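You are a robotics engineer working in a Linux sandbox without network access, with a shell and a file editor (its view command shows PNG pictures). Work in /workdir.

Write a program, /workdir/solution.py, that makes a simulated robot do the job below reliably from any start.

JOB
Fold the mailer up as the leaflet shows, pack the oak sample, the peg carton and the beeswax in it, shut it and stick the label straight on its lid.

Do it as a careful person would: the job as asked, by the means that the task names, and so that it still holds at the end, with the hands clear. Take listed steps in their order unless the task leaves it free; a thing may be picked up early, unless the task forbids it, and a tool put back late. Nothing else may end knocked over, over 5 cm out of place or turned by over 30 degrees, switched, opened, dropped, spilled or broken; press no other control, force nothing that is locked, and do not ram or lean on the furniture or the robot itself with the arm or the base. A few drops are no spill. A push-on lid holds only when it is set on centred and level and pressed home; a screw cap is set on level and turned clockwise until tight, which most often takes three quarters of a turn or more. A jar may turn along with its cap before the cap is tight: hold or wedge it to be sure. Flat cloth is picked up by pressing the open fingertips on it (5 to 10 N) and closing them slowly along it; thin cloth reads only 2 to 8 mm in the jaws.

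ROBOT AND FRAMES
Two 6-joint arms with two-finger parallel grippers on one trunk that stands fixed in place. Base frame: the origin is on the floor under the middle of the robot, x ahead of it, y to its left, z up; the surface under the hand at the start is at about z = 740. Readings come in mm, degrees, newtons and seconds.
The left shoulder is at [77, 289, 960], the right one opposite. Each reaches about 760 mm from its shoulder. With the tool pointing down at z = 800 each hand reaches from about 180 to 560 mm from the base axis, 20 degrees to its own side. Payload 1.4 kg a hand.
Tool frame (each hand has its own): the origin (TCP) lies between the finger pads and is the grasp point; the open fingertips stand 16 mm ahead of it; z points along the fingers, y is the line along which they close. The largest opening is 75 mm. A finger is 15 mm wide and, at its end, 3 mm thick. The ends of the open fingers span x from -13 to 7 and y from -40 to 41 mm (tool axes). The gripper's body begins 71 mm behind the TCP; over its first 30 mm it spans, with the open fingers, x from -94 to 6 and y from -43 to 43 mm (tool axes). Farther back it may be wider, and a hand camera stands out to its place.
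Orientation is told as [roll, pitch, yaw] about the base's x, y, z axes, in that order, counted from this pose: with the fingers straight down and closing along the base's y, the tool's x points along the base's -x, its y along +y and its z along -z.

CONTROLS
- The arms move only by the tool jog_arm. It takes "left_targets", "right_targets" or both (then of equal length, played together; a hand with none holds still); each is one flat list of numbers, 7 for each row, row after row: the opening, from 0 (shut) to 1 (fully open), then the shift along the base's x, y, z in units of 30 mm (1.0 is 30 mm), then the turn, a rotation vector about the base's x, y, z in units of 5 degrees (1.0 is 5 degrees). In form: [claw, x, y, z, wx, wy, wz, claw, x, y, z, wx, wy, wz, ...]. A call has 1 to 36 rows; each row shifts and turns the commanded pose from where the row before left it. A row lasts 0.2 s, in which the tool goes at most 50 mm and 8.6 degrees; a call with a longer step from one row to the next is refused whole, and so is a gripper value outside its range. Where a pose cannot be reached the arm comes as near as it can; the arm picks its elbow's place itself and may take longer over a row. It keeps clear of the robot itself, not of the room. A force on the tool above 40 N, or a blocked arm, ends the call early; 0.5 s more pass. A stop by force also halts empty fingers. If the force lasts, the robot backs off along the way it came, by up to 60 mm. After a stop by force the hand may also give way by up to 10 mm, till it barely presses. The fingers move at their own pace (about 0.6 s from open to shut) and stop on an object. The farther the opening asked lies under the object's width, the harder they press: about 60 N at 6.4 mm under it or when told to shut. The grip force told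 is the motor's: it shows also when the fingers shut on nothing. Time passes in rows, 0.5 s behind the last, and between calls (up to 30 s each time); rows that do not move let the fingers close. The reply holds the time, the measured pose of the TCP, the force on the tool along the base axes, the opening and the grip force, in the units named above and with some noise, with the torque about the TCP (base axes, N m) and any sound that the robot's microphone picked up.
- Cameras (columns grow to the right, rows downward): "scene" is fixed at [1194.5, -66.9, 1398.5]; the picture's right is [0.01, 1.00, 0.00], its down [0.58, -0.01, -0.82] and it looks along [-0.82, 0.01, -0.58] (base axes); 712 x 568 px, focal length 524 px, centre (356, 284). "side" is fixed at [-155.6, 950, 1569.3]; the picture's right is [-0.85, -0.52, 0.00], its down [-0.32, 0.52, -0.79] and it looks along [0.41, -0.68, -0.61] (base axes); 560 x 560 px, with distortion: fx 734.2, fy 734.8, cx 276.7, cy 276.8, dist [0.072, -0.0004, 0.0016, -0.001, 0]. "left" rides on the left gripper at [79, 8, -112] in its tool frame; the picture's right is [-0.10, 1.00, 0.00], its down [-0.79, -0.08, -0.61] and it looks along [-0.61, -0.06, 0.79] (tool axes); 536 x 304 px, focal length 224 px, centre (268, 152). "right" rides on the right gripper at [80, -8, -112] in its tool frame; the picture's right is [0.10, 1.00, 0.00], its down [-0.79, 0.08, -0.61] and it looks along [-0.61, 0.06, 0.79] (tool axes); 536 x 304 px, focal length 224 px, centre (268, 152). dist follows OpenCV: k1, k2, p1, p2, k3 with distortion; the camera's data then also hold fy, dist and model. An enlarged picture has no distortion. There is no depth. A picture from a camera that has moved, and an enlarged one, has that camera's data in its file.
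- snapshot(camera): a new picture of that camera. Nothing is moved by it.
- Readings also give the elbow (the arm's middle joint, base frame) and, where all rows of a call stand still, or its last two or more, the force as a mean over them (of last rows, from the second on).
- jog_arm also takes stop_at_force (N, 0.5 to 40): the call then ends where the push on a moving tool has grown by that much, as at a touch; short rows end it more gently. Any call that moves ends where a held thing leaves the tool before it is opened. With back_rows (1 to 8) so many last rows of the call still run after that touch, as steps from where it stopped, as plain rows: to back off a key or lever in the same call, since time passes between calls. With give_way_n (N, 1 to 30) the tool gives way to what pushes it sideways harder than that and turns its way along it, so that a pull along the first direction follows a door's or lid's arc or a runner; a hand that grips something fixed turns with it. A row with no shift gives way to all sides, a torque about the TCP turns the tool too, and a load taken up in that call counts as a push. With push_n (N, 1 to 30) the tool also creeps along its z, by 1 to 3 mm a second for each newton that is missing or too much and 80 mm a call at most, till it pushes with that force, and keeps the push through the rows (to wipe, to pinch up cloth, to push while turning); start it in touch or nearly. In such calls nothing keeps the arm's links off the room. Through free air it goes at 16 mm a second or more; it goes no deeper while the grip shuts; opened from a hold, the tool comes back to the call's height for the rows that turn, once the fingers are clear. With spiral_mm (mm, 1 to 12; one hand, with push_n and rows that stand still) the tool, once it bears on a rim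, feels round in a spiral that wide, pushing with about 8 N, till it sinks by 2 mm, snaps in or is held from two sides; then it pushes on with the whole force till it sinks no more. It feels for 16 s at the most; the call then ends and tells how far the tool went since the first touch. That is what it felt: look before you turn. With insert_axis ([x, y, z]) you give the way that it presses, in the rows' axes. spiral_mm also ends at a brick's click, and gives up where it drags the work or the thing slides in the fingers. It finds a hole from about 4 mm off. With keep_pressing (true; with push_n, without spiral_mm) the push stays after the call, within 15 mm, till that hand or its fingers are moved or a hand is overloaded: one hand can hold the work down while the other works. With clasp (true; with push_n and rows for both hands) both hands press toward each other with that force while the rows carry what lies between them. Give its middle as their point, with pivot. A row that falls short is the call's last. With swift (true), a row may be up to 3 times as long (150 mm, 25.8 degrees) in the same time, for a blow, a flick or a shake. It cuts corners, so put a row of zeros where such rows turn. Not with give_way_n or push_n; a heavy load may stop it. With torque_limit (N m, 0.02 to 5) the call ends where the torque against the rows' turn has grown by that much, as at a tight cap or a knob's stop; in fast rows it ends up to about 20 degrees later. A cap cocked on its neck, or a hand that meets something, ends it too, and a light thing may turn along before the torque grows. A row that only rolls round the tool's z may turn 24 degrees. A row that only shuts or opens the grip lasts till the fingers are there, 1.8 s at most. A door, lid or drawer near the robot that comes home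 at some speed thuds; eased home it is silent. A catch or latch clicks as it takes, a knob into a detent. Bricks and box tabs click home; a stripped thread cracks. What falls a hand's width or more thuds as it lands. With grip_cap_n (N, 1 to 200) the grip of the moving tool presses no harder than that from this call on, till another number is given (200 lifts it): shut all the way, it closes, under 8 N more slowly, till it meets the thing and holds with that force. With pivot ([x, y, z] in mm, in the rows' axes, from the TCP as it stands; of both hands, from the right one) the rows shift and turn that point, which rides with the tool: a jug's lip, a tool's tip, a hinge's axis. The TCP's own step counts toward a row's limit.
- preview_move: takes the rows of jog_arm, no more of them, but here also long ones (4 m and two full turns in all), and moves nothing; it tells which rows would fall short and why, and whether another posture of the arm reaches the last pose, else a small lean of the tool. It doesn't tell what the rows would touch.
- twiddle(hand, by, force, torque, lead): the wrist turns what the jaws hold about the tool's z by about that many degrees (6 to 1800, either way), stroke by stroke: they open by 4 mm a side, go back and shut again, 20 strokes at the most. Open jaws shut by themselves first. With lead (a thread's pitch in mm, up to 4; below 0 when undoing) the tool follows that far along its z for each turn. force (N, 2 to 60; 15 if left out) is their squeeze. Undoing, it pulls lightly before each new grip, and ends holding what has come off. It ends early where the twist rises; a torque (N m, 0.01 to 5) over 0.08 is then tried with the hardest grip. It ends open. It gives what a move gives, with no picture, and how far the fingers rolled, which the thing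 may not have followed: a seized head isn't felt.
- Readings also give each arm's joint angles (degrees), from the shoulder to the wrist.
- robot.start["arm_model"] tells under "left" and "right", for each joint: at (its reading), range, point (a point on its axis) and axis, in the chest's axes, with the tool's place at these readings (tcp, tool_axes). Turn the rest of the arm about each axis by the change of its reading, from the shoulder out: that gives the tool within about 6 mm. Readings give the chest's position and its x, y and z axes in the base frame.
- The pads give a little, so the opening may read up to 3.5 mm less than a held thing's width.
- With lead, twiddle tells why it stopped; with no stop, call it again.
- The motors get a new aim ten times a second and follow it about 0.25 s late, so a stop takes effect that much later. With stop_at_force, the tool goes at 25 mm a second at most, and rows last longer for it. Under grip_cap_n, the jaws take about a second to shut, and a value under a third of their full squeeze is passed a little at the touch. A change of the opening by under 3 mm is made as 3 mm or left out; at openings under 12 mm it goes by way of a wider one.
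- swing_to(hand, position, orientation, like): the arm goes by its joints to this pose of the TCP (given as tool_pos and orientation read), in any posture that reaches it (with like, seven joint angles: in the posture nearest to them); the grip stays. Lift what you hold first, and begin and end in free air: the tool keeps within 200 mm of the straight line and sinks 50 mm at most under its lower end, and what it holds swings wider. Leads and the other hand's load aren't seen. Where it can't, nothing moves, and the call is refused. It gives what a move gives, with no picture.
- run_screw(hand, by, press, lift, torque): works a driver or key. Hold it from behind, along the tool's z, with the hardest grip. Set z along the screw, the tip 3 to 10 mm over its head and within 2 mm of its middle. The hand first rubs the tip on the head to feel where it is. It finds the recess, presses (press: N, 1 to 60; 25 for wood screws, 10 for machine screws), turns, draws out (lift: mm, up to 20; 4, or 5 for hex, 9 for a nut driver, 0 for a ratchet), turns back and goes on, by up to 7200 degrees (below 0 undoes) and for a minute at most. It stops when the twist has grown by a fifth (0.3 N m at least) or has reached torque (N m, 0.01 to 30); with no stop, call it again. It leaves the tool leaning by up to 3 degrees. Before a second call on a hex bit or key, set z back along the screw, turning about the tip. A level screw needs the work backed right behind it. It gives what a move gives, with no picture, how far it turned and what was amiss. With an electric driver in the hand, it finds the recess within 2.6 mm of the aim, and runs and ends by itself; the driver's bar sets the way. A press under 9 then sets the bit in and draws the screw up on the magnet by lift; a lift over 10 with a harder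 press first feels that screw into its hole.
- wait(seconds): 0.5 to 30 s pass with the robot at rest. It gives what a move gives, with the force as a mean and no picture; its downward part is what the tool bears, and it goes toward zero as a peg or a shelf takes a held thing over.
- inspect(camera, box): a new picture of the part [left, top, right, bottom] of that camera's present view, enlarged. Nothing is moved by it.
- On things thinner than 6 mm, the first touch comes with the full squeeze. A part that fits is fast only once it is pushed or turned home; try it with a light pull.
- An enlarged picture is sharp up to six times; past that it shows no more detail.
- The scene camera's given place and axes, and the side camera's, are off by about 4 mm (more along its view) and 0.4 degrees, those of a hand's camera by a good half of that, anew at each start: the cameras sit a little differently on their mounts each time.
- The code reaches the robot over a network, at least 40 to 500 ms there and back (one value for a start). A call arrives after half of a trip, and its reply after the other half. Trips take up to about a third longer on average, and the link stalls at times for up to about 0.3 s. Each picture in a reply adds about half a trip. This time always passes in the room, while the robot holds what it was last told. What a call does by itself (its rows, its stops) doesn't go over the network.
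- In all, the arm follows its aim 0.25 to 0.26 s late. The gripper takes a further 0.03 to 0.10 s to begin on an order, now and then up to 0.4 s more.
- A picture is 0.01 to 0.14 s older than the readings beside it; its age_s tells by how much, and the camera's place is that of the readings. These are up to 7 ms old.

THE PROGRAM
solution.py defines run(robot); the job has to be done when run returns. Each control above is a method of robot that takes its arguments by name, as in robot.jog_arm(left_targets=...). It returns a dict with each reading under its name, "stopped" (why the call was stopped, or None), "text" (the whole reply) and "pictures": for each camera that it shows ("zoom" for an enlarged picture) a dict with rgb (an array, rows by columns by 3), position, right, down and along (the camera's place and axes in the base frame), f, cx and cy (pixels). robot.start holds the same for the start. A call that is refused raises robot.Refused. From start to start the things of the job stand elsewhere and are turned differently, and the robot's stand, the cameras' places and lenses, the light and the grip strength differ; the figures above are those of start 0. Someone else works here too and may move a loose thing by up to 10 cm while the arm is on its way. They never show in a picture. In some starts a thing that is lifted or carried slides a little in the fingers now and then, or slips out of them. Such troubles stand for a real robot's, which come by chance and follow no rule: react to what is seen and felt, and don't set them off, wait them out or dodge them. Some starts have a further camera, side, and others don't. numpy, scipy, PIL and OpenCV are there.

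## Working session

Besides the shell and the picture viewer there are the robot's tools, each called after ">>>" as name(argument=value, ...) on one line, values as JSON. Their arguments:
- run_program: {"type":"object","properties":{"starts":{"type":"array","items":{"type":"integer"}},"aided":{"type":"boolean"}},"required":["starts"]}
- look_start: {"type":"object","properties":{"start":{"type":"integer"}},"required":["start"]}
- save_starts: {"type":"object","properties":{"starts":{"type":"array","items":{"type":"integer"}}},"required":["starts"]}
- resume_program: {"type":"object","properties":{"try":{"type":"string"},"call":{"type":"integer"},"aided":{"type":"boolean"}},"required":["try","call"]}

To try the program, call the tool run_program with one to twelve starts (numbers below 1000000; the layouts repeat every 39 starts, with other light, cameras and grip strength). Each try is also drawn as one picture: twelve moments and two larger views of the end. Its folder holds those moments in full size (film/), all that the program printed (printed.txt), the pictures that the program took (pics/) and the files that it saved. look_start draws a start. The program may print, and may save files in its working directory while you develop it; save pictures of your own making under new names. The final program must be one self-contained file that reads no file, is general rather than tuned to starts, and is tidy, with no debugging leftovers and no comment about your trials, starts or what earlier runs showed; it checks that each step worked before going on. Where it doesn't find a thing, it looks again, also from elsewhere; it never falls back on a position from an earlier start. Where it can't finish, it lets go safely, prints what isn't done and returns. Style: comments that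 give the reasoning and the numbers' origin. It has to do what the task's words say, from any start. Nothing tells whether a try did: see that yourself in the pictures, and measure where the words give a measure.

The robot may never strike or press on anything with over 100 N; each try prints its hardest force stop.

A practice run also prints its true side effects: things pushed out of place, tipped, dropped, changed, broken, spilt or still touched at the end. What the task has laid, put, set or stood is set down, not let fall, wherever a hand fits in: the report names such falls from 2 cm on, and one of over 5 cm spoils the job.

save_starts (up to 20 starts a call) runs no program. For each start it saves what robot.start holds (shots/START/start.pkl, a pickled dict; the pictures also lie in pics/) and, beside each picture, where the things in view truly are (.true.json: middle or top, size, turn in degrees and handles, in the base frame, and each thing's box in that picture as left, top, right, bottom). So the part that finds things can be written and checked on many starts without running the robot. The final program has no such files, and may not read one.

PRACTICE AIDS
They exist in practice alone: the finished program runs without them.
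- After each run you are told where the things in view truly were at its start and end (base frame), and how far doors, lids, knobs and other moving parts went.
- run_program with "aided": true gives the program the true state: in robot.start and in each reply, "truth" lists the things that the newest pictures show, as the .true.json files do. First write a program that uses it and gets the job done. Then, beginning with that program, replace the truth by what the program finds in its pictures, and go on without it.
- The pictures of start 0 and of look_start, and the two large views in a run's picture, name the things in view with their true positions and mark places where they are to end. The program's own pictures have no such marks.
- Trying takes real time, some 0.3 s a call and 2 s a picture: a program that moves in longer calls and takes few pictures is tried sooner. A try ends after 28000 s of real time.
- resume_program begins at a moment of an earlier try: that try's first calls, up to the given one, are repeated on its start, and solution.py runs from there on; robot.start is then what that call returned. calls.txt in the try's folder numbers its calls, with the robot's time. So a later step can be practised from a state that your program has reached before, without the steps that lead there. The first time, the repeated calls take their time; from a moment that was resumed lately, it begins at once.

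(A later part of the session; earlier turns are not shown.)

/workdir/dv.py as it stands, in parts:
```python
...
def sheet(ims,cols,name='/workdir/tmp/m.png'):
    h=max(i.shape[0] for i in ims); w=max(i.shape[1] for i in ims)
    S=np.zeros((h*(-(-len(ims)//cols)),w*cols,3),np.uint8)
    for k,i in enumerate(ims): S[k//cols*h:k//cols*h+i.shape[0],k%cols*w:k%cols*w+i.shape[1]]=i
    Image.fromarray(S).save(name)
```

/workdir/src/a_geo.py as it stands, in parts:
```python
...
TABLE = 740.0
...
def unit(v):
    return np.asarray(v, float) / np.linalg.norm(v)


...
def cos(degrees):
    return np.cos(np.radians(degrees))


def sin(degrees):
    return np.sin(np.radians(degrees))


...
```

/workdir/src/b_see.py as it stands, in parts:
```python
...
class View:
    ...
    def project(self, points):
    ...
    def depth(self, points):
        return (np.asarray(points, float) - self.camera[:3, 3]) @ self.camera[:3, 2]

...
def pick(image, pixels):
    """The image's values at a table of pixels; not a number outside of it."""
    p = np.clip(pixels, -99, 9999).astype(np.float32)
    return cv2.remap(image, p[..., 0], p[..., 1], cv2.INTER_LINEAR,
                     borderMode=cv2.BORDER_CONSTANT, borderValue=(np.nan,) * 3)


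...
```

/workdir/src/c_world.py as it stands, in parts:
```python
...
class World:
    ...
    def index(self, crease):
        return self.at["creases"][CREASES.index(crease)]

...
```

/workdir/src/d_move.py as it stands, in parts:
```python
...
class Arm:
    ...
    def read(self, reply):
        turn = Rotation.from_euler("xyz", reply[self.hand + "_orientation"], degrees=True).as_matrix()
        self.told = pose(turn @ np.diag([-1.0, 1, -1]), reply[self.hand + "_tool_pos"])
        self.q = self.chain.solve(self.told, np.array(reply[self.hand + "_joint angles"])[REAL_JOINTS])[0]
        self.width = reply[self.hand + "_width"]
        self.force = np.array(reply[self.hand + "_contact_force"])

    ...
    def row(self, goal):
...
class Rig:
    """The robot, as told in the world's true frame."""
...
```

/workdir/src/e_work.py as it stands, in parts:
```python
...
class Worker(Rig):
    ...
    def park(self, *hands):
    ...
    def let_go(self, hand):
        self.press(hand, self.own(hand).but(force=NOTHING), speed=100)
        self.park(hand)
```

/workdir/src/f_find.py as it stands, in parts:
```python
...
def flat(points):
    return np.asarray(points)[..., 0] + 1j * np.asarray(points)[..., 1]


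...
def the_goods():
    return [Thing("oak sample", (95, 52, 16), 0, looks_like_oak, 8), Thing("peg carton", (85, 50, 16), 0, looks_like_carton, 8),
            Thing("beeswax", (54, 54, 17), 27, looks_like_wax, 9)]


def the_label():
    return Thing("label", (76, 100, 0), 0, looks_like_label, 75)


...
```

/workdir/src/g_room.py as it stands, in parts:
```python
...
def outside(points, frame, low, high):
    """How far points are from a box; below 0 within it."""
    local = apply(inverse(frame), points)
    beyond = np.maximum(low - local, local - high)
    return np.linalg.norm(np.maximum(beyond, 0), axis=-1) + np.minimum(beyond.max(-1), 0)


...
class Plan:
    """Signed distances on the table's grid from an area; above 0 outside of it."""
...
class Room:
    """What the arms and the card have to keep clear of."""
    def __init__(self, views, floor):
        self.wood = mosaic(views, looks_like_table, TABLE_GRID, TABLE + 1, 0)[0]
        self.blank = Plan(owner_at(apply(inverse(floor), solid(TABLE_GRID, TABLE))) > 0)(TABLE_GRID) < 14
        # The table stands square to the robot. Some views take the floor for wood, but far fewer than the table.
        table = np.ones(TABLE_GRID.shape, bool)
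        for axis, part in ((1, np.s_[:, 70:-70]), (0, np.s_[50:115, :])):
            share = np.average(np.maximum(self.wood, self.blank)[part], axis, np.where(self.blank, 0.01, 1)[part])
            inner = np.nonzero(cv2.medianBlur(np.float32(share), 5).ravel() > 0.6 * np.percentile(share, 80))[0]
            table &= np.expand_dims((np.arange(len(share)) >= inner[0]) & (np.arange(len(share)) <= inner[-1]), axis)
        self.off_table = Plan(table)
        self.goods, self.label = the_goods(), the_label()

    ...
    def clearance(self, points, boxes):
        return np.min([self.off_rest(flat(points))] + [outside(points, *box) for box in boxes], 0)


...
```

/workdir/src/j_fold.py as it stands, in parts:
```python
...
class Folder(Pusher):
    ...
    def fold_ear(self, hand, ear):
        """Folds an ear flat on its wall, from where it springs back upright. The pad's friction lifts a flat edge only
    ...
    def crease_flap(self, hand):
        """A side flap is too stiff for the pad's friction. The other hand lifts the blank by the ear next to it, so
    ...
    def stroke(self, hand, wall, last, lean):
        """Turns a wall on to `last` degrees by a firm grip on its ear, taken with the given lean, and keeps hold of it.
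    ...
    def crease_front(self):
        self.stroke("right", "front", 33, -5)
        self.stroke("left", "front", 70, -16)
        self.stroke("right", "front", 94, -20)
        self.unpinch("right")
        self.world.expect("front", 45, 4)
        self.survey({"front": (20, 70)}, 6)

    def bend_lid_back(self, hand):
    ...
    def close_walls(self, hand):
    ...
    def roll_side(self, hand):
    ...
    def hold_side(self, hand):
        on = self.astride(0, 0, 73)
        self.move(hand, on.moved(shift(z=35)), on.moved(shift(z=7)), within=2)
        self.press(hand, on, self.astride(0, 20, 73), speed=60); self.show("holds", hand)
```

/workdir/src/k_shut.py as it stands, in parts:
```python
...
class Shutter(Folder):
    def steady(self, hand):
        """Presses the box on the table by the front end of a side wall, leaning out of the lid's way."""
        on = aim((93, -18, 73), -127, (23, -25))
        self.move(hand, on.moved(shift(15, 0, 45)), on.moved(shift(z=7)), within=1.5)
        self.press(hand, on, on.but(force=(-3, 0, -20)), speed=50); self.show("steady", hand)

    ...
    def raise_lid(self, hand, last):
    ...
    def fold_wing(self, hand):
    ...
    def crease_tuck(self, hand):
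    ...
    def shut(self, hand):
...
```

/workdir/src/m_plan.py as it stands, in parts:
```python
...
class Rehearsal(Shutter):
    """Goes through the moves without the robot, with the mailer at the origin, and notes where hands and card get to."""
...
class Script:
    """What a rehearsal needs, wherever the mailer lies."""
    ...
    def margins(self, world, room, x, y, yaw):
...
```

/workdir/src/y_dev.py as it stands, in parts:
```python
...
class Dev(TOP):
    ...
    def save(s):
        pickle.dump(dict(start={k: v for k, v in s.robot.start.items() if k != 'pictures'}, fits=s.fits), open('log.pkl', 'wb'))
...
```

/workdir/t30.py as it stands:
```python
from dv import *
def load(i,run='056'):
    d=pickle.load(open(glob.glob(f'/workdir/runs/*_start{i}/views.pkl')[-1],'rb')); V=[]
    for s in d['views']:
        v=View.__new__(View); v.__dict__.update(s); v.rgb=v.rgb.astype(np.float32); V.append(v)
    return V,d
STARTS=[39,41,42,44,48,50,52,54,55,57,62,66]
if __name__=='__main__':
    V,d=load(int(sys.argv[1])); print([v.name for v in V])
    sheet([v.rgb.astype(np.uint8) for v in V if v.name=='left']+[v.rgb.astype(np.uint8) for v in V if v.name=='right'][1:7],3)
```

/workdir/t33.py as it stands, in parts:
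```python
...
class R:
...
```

View /workdir/tmp/m.png

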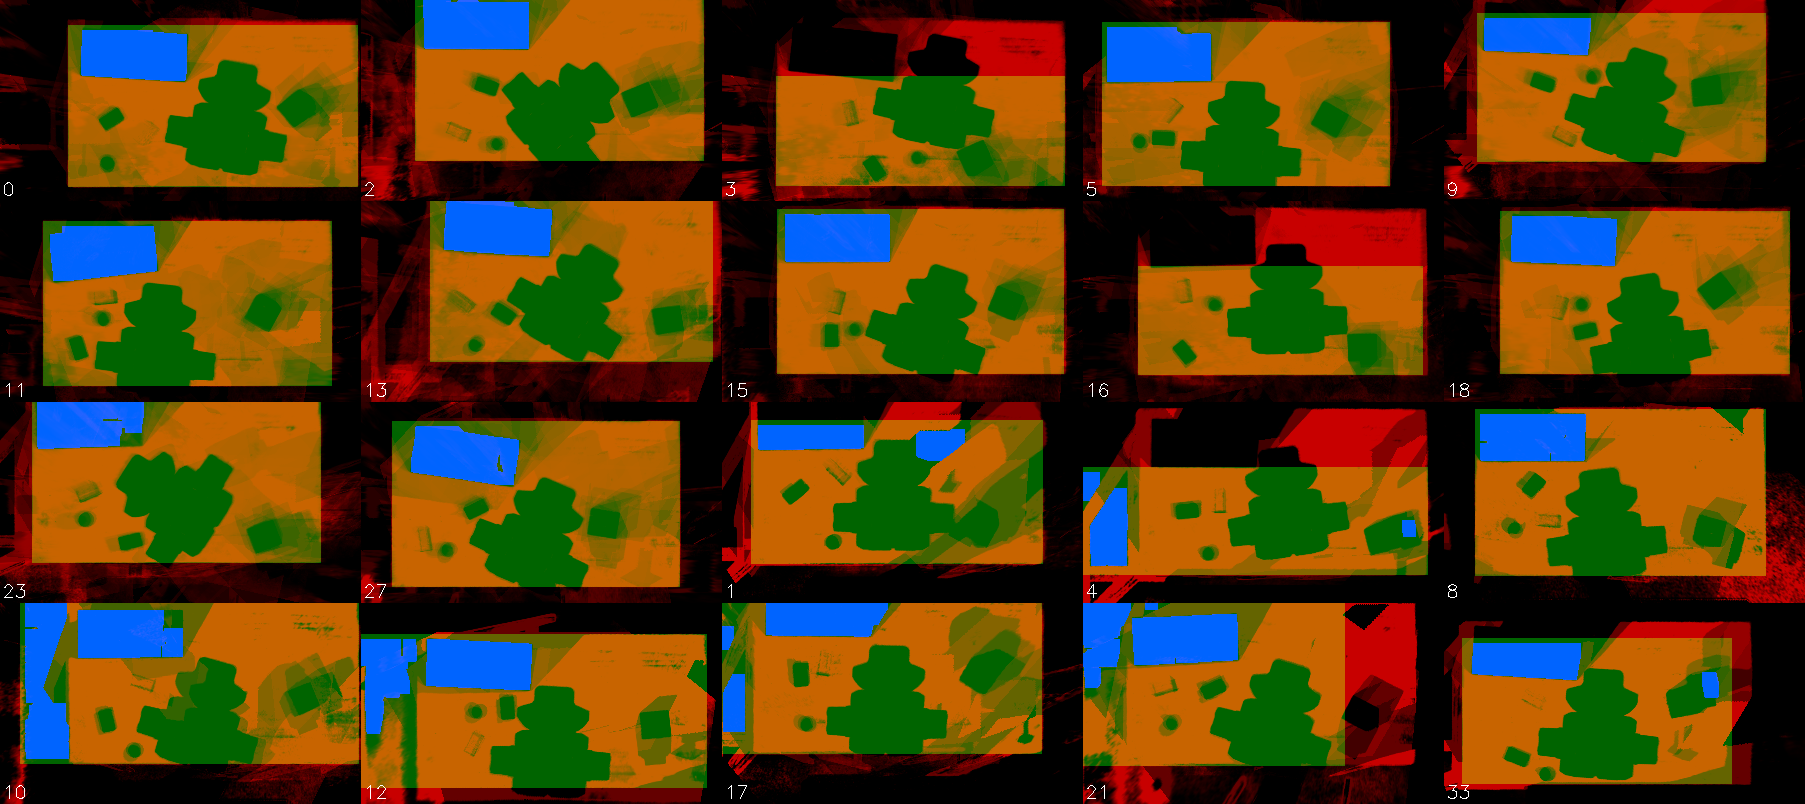

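```bash
cd /workdir; python3 - <<'EOF'
s=open('src/g_room.py').read()
a=s.index("        table = np.ones(TABLE_GRID.shape, bool)"); b=s.index("        self.off_table = Plan(table)")
s=s[:a]+'''        def stretch(shares, middle):
            runs = np.cumsum(np.convolve(shares, np.ones(3) / 3, "same") < 0.55)
            return np.nonzero(runs == runs[middle])[0][[0, -1]]

        right, left = stretch(np.percentile(np.maximum(self.wood, self.blank)[50:125], 65, 0), 180)
        near = stretch([np.percentile(np.r_[row[~covered], 1], 65) for row, covered in
                        zip(self.wood[:, right:left], self.blank[:, right:left])], 80)[0]
        table = np.zeros(TABLE_GRID.shape, bool)
        table[near + 1:, right + 1:left + 1] = True
'''+s[b:]
open('src/g_room.py','w').write(s)
EOF
time python3 t33.py; cat > t34.py <<'EOF'
from t33 import *
def rooms():
    out=[]
    for d in pickle.load(open('tmp/rooms.pkl','rb')):
        r=Room.__new__(Room); r.goods,r.label=the_goods(),the_label()
        for t,p in zip(r.goods+[r.label],d['goods']+[d['label']]): t.place,t.yaw=p
        r.off_table=Plan.__new__(Plan); r.off_table.distance=d['off_table']; r.wood=d['wood']
        r.off_rest=Plan((d['off_rest']<0)&(TABLE_GRID.real>540)&(TABLE_GRID.imag>-70)&(TABLE_GRID.imag<600)); out.append(r)
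    return out
def stages(d):
    return [('ears', lambda: [d.fold_ear(h,e) for h in ('right','left') for e in ('back ear','front ear')]),
            ('flaps', lambda: (d.crease_flap('right'),d.crease_flap('left'))),
            ('front', lambda: d.crease_front()),
            ('back', lambda: (d.stroke('right', 'back', 32, -6), d.stroke('left', 'back', 63, -6),d.bend_lid_back('right'),d.stroke('right', 'back', 94, -6), d.close_walls('right'))),
            ('roll', lambda: (d.roll_side('right'),d.let_go('left'), d.hold_side('right'), d.roll_side('left'),d.let_go('right'))),
            ('wings', lambda: (d.steady('left'), d.raise_lid('right', 18),d.fold_wing('right'),d.let_go('left'), d.park('right'), d.steady('right'), d.fold_wing('left'))),
            ('shut', lambda: (d.crease_tuck('left'),d.shut('left'), d.let_go('right')))]
NAMES='hand card bar edge gap Lj Lobs Lbar Rj Robs Rbar'.split()
def scripts():
    r=Rig(R(37)); d=Rehearsal(r); S={}
    for n,f in stages(d):
        d.moments,d.card=[],[]; f(); S[n]=Script(d)
    return r,S
if __name__=='__main__':
    t0=time.time(); r,S=scripts(); print(time.time()-t0); room=rooms()[37]; print(NAMES)
    for n,s in S.items():
        t0=time.time(); m=s.margins(r.world,room,392,10,-90); print(n.ljust(6),m.round(1),len(s.hands),len(s.card),[len(p[0]) for p in s.poses.values()],'%.3f'%(time.time()-t0))
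EOF
python3 t34.py
```

```text
0.9270341396331787
['hand', 'card', 'bar', 'edge', 'gap', 'Lj', 'Lobs', 'Lbar', 'Rj', 'Robs', 'Rbar']
ears   [ 2.9  1.5  2.3 11.3  1.9  2.2 -0.6  4.4  2.   8.1  4.4] 1828 390 [82, 82] 0.005
real	0m21.048s
user	0m36.335s
sys	0m0.337s
Traceback (most recent call last):
  File "/workdir/t34.py", line 27, in <module>
    t0=time.time(); m=s.margins(r.world,room,392,10,-90); print(n.ljust(6),m.round(1),len(s.hands),len(s.card),[len(p[0]) for p in s.poses.values()],'%.3f'%(time.time()-t0))
                      ~~~~~~~~~^^^^^^^^^^^^^^^^^^^^^^^^^
  File "/workdir/src/m_plan.py", line 71, in margins
    outside(hands, *CROSSBAR).min() / 25, -room.off_table(flat(tips)).max() / 12,
                                           ~~~~~~~~~~~~~~~~~~~~~~~~~~~~~~^^
ValueError: zero-size array to reduction operation maximum which has no identity
```

View /workdir/tmp/m.png

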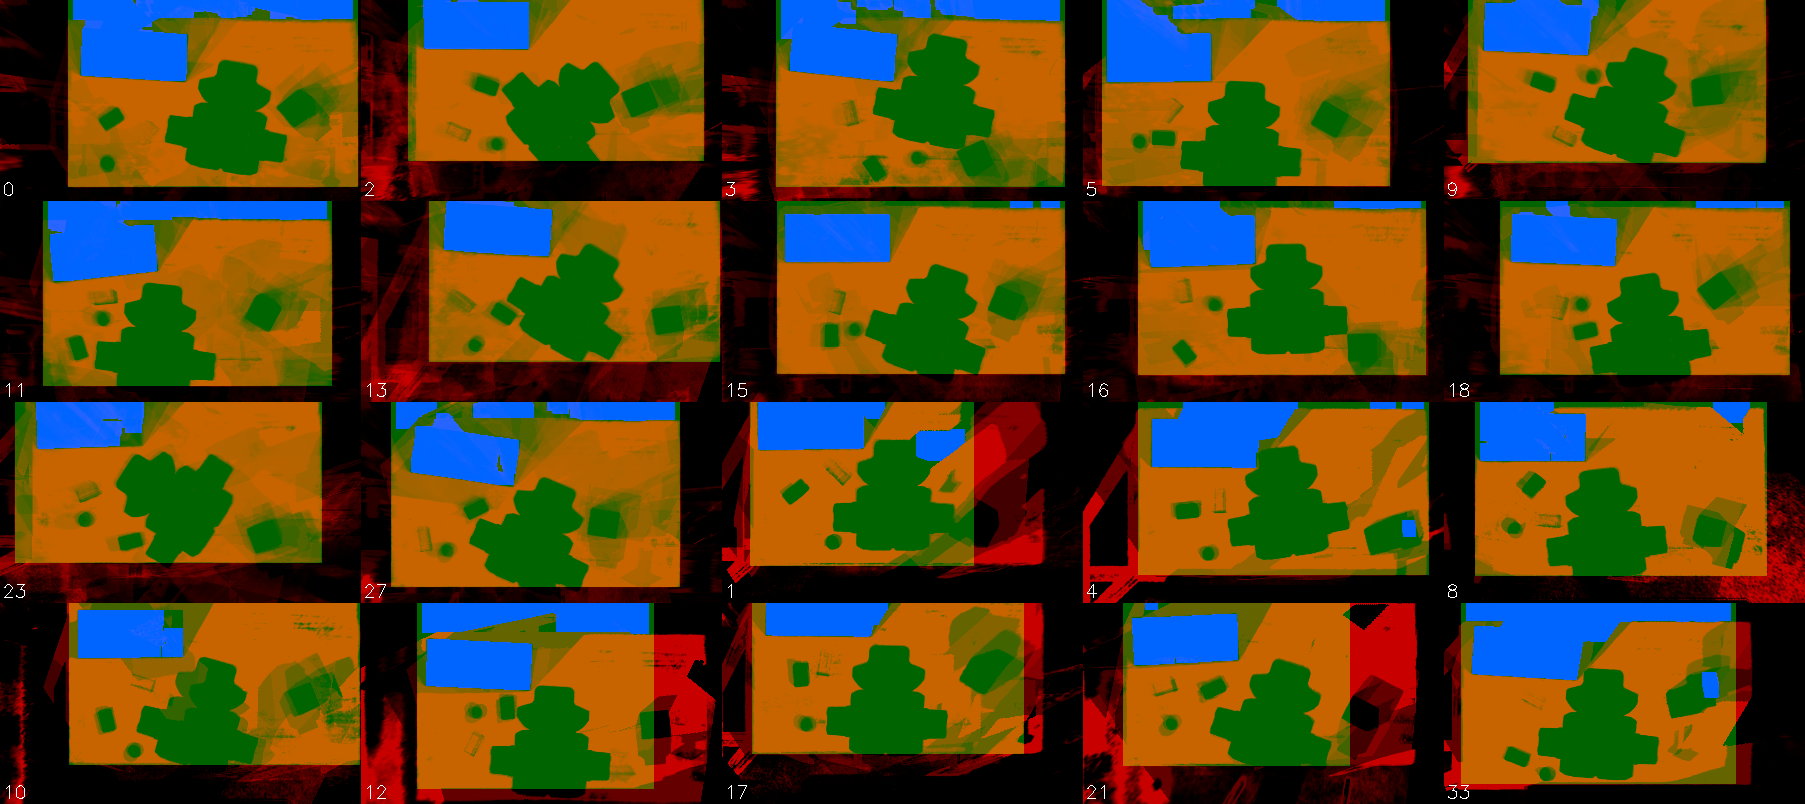

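```bash
cd /workdir; cat > t35.py <<'EOF'
from t34 import *
R_=rooms(); ims=[]
for i in (39,44,50,54):
    V,d=load(i); room=R_[i-39]; m=(room.off_rest.distance<0)&(TABLE_GRID.real<780); P=TABLE_GRID[m]
    ys=np.unique(P.imag)[12:-12]; xs=np.array([P[P.imag==y].real.min() for y in ys]); a,b=np.polyfit(ys,xs,1); n=unit([1,-a,0]); e=np.cross(Z,n); o=np.array([a*ys.mean()+b,ys.mean(),TABLE])
    def rect(v,lean,off):
        Pp=o+off*n+np.arange(280,-280,-2.)[None,:,None]*e+np.arange(460,-10,-2.)[:,None,None]*(Z*cos(lean)+n*sin(lean)); p=v.project(Pp); p[v.depth(Pp)<30]=-9
        g=pick(v.rgb,p); g[pick(np.float32(v.hidden),p)>0]=np.nan; return g
    W=[v for v in V if (v.camera[:3,3]-o)@n<-50]; best=[]
    for lean in range(0,44,4):
      for off in (-4,4,12,20):
        A=np.array([np.log(rect(v,lean,off)[100:220,60:220,0]+5) for v in W]); A-=np.nan_to_num(np.nanmedian(A,(1,2)))[:,None,None]; best.append((np.nanmean(np.abs(A-np.nanmedian(A,0))),lean,off))
    _,lean,off=min(best); print(i,o.round(),lean,off); ims.append(np.nan_to_num(np.nanmedian([rect(v,lean,off) for v in W],0)).astype(np.uint8))
sheet(ims,4)
EOF
python3 -W ignore t35.py
```

```text
39 [589. 186. 740.] 28 -4
44 [577. 404. 740.] 28 -4
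50 [600. 308. 740.] 28 -4
54 [660. 260. 740.] 28 -4
```

View /workdir/tmp/m.png

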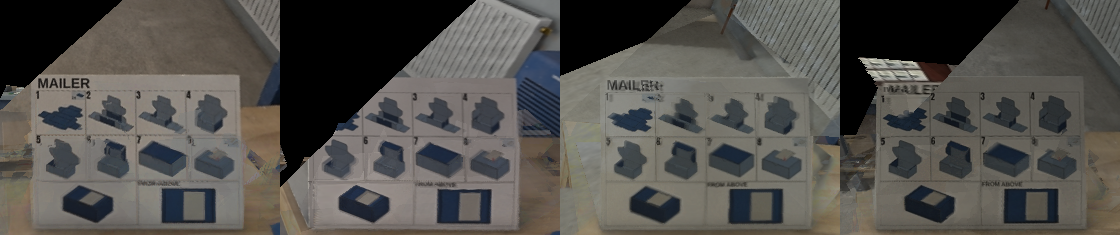

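```bash
cd /workdir; python3 - <<'EOF'
s=open('src/g_room.py').read()
s=s.replace('''        return np.min([self.off_rest(flat(points))] + [outside(points, *box) for box in boxes], 0)''','''        # The leaflet leans away from the robot by 28 degrees and is 270 mm high.
        height = points[..., 2] - TABLE
        rest = np.maximum(0.9 * self.off_rest(flat(points) - 0.5 * height) - 4, height - 275)
        return np.min([rest] + [outside(points, *box) for box in boxes], 0)''')
open('src/g_room.py','w').write(s)
s=open('src/m_plan.py').read()
s=s.replace("-room.off_table(flat(tips)).max() / 12","-room.off_table(flat(tips)).max(initial=-99) / 12")
open('src/m_plan.py','w').write(s)
EOF
python3 t34.py; cat > t36.py <<'EOF'
from t34 import *
import itertools
from multiprocessing import Pool
r,S=scripts(); RM=rooms()
G=np.array(list(itertools.product(range(340,451,15),range(-100,121,20),range(-114,-65,6))),float)
def one(i): return np.array([[s.margins(r.world,RM[i],*g) for s in S.values()] for g in G],np.float32)
if __name__=='__main__':
    room=RM[37]; room.label.place=400-900j; room.off_rest.distance[:]=999; M=one(37); np.save('tmp/free.npy',M)
    M=M.reshape(8,12,9,len(S),-1)
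    for k,n in enumerate(S):
        print(n,'| yaw -108 -102 -90 -78; cols y -100..120')
        for ix in range(0,8): print(340+15*ix,'   '.join(''.join('#' if v>=1 else '+' if v>.5 else '.' if v>0 else ' ' for v in M[ix,:,iy,k].min(-1)) for iy in (1,2,4,6)))
EOF
OMP_NUM_THREADS=1 python3 t36.py
```

```text
0.9435803890228271
['hand', 'card', 'bar', 'edge', 'gap', 'Lj', 'Lobs', 'Lbar', 'Rj', 'Robs', 'Rbar']
ears   [4.6 1.  2.3 8.2 1.9 2.2 5.1 4.4 2.  8.1 4.4] 1828 390 [82, 82] 0.006
flaps  [ 4.8  0.9  1.9  8.2  1.3  4.4 10.5  4.7  4.6  7.1  4.7] 1491 359 [44, 44] 0.004
front  [ 7.2  0.9  1.4  8.2  0.9  1.6  9.9  4.5  1.4 12.3  4.4] 1254 352 [23, 40] 0.004
back   [ 7.2  0.9  1.8  8.2  1.6  2.8  9.6  5.4  2.2 11.6  4.2] 1503 543 [33, 82] 0.004
roll   [ 3.4  9.4  4.   8.2  2.   4.9 12.1  5.8  4.7  6.2  5.8] 1372 222 [42, 43] 0.004
wings  [ 5.6 13.2  3.4  8.2  3.   2.6 14.   4.6  3.4  7.9  4.6] 1860 200 [55, 85] 0.005
shut   [ 6.6 13.2  2.9  8.2  0.9  3.2 20.5  0.8  5.1  7.9  4.6] 1340 144 [77, 11] 0.004
ears | yaw -108 -102 -90 -78; cols y -100..120
340                               ............               
355                               ++++++++++++               
370                    ........   ###########+   .......     
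385           ..         ++++++    #########     +++++       
400                         ...     +#####+      ..          
415                                   .#.                    
430                                                          
445                                                          
flaps | yaw -108 -102 -90 -78; cols y -100..120
340 ...........    ............   ............   ............
355 +++++++++++    +++++++++++    ............   ++++++++++++
370 ##########+    ###########    ############   ############
385 ##########     ##########+    ###########+   +###########
400 #########+     ##########     ###########     ###########
415 ########+      #########+     +#########+     +#########+
430   ..++...      #########       #########       ######### 
445                +#######+       +#######+       +#######+ 
front | yaw -108 -102 -90 -78; cols y -100..120
340   ..........    ...........   ++++++...+++   ++++++++++. 
355    .+++++++.     ++++++++++   ++++++++++++   +++++++++.  
370     .++++++.      .++++++++   .++++++++++.   ++++++++.   
385      .+++++.       .+++++++    .++++++++.    ++++++..    
400        .+++.        ..++##+     .+++++..     +##++.      
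415          .++          ..++        .++.       .++..       
430            .            .          ..          .         
445                                                          
back | yaw -108 -102 -90 -78; cols y -100..120
340                                              +++++++++.  
355                               ...........    ########.   
370    .........     ..........   ##########     #######     
385     +++++++.      ++++++++     #######+      ######      
400      ####++.       ######       #####.       ####.       
415       .###          +###         ##+          #.         
430         +             +                                  
445                                                          
roll | yaw -108 -102 -90 -78; cols y -100..120
340 ............   ++++++++++++   ############   ++++++++++++
355 ............   ############   ############   ############
370 +++++++++++.   ############   ############   ############
385 ##########+.   ############   ############   ############
400 ##########+.   ############   ############   ############
415 ##########++   ############   ############   ############
430  #########++   ############   ############   ########### 
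445   #######+.     ###########   ###########    ##########  
wings | yaw -108 -102 -90 -78; cols y -100..120
340 ++++.          .####+           .#####.           +####. 
355 ###+.          +####+           .#####.           +####  
370 ###+.          +####+           +#####+           +###   
385 ###+.          #####+           +#####+           +##    
400 ##+.           #####+          .+#####+           +#     
415 #+.            #####+          .+#####            +      
430                ####+.          .+###+                    
445                ###+.           .###                      
shut | yaw -108 -102 -90 -78; cols y -100..120
340  ......        .....          ..........     ++++........
355  ......         .......       ..........     ++..........
370   ++++.          +++...        ..........    ++++........
385    +++.          .++++.        .++++++...     ++++++++...
400     ++.           .+++.         .+++++++.     .++++++++++
415      +.             +++.         ++++++++.     .+++++++++
430                      ++.          .++++++.      +++++++++
445                       +.            +++++.       .+++++++
```

```bash
cd /workdir; cat > t37.py <<'EOF'
from t36 import *
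def best(i,names):
    room=RM[i]
    def M(p): return np.array([S[n].margins(r.world,room,*p) for n in names])
    def cost(p): return (np.maximum(1.2-M(p),0)**2).sum()+1e-5*((p[0]-385)**2+(p[1]-5)**2+(4*(p[2]+90))**2)
    res=min((minimize(cost,p0,method='Nelder-Mead',options=dict(initial_simplex=np.r_[np.zeros((1,3)),np.diag([15,30,6.])]+p0,xatol=1,fatol=.02,maxfev=60)) for p0 in ((385,0,-90),(385,60,-104))),key=lambda r:r.fun)
    m=M(res.x); o=np.argsort(m.ravel())[:3]
    return ' %.0f,%.0f,%.0f '%tuple(res.x)+' '.join(f'{names[k//11]}.{NAMES[k%11]}={m.flat[k]:.1f}' for k in o if m.flat[k]<.7)
def job(i): return f'{i:2d}'+best(i,list(S)[:5]).ljust(70)+'|'+best(i,list(S)[5:])
if __name__=='__main__':
    with Pool(2) as p: print('\n'.join(p.map(job,range(39))))
EOF
time OMP_NUM_THREADS=1 python3 t37.py
```

```text
 0 339,-131,-89 back.bar=-0.0 ears.bar=0.1 flaps.bar=0.3                | 406,3,-91 
 1 395,69,-97                                                           | 406,3,-91 
 2 388,-17,-83                                                          | 406,3,-91 
 3 372,-87,-82 ears.hand=-1.3 ears.card=-0.9 front.card=-0.8            | 406,3,-91 
 4 378,-77,-87                                                          | 406,3,-91 
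 5 382,97,-103 ears.bar=0.6 flaps.hand=0.7                              | 404,14,-96 
 6 367,-65,-93 flaps.hand=0.4                                           | 406,3,-91 
 7 401,53,-96                                                           | 406,3,-91 
 8 397,53,-98                                                           | 406,3,-91 
 9 402,12,-91                                                           | 406,3,-91 
10 365,17,-89 front.gap=0.7                                             | 406,3,-91 
11 368,17,-94 flaps.hand=0.2 front.gap=0.7                              | 406,3,-91 
12 360,-110,-90 flaps.hand=0.4 front.Lj=0.5 back.bar=0.6                | 406,3,-91 
13 366,0,-90                                                            | 406,3,-91 
14 401,54,-96                                                           | 406,3,-91 
15 384,-49,-89                                                          | 406,3,-91 
16 382,-35,-96                                                          | 406,3,-91 
17 406,0,-90                                                            | 406,3,-91 
18 379,-65,-88                                                          | 406,3,-91 
19 381,-40,-88                                                          | 406,3,-91 
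20 398,-15,-86                                                          | 406,3,-91 
21 401,-15,-87                                                          | 406,3,-91 
22 395,-20,-85                                                          | 406,3,-91 
23 402,49,-96                                                           | 406,3,-91 
24 382,-24,-85                                                          | 406,3,-91 
25 387,-22,-84                                                          | 406,3,-91 
26 369,61,-96 back.bar=0.6                                              | 407,3,-91 
27 377,75,-106 front.card=-2.1 back.card=-2.1 flaps.card=-2.1           | 407,7,-91 
28 400,-21,-86                                                          | 406,3,-91 
29 370,-112,-84                                                         | 406,3,-91 
30 387,90,-103                                                          | 406,3,-92 
31 402,3,-90                                                            | 406,3,-91 
32 396,51,-97                                                           | 406,3,-91 
33 389,70,-102                                                          | 407,3,-91 
34 387,-7,-83                                                           | 406,3,-91 
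35 405,4,-90                                                            | 406,3,-91 
36 391,-16,-83                                                          | 406,3,-91 
37 396,-21,-85                                                          | 406,3,-91 
38 409,5,-90                                                            | 406,3,-91 
real	1m7.238s
user	2m8.856s
sys	0m0.134s
```

```bash
cd /workdir; cat > t38.py <<'EOF'
from t36 import *
def best(i,names,shift_feeder=0):
    room=RM[i]
    def M(p): return np.array([S[n].margins(r.world,room,*p) for n in names])
    def cost(p): return (np.maximum(1.0-M(p),0)**2).sum()+1e-6*((p[0]-385)**2+(p[1]-5)**2+(4*(p[2]+90))**2)
    P0=sorted([np.array(p,float) for p in itertools.product((340,370,400),range(-150,151,50),(-125,-110,-95,-80))],key=cost)[:3]
    res=min((minimize(cost,p0,method='Nelder-Mead',options=dict(initial_simplex=np.r_[np.zeros((1,3)),np.diag([15,25,6.])]+p0,xatol=1,fatol=.02,maxfev=60)) for p0 in P0),key=lambda r:r.fun)
    m=M(res.x); o=np.argsort(m.ravel())[:4]
    return ' %.0f,%.0f,%.0f '%tuple(res.x)+' '.join(f'{names[k//11] if len(names)>1 else ""}.{NAMES[k%11]}={m.flat[k]:.1f}' for k in o if m.flat[k]<.6)
def job(i): return f'{i:2d} feeder {RM[i].label.place:.0f} {RM[i].label.yaw} all'+best(i,list(S)[:5])+'\n    '+' | '.join(n+best(i,[n]) for n in list(S)[:5])
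if __name__=='__main__':
    with Pool(2) as p: print('\n'.join(p.map(job,(0,3,6,11,12,26,27,29))))
EOF
time OMP_NUM_THREADS=1 python3 t38.py
```

```text
 0 feeder 443-487j -50.0 all 344,-134,-87 ears.bar=0.1 back.bar=0.1 flaps.bar=0.3
    ears 352,-154,-89 .bar=0.6 | flaps 379,-97,-113  | front 333,-117,-91  | back 352,-149,-83  | roll 385,5,-90 
 3 feeder 242-312j -65.0 all 318,51,-112 ears.bar=-0.7 back.bar=-0.5 roll.bar=-0.1 front.bar=0.2
    ears 316,62,-114 .bar=-0.7 .card=0.6 .Rbar=0.6 | flaps 415,-106,-93 .card=0.3 | front 329,10,-124 .bar=0.2 | back 366,-97,-81 .card=0.2 | roll 385,5,-90 
 6 feeder 486-346j -91.0 all 369,-63,-93 flaps.hand=0.4
    ears 367,-55,-93  | flaps 369,-76,-99  | front 375,-79,-88  | back 370,-63,-91  | roll 385,5,-90 
11 feeder 419-313j -119.0 all 368,28,-97 back.bar=0.5 ears.bar=0.6
    ears 371,1,-90  | flaps 367,13,-109  | front 379,-12,-87  | back 371,4,-91  | roll 387,27,-91 
12 feeder 379-460j -84.0 all 359,-106,-91 front.Lj=0.5 back.bar=0.5
    ears 366,-108,-92  | flaps 384,-61,-106  | front 344,-103,-92  | back 365,-121,-87  | roll 385,5,-90 
26 feeder 474-247j -81.0 all 370,61,-96 
    ears 372,24,-91  | flaps 369,20,-101  | front 389,0,-96  | back 378,4,-92  | roll 379,5,-92 
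27 feeder 378-246j -99.0 all 352,36,-113 ears.bar=-0.3 back.bar=-0.0 roll.bar=0.1 ears.hand=0.2
    ears 352,34,-112 .bar=-0.3 .hand=0.2 | flaps 340,31,-115 .bar=0.4 | front 359,18,-109  | back 397,37,-116  | roll 352,86,-96 
29 feeder 257-419j -114.0 all 374,-112,-83 
    ears 369,-99,-92  | flaps 384,-57,-104  | front 383,-123,-78  | back 359,-84,-83  | roll 385,5,-90 
real	0m38.262s
user	1m13.134s
sys	0m0.254s
```

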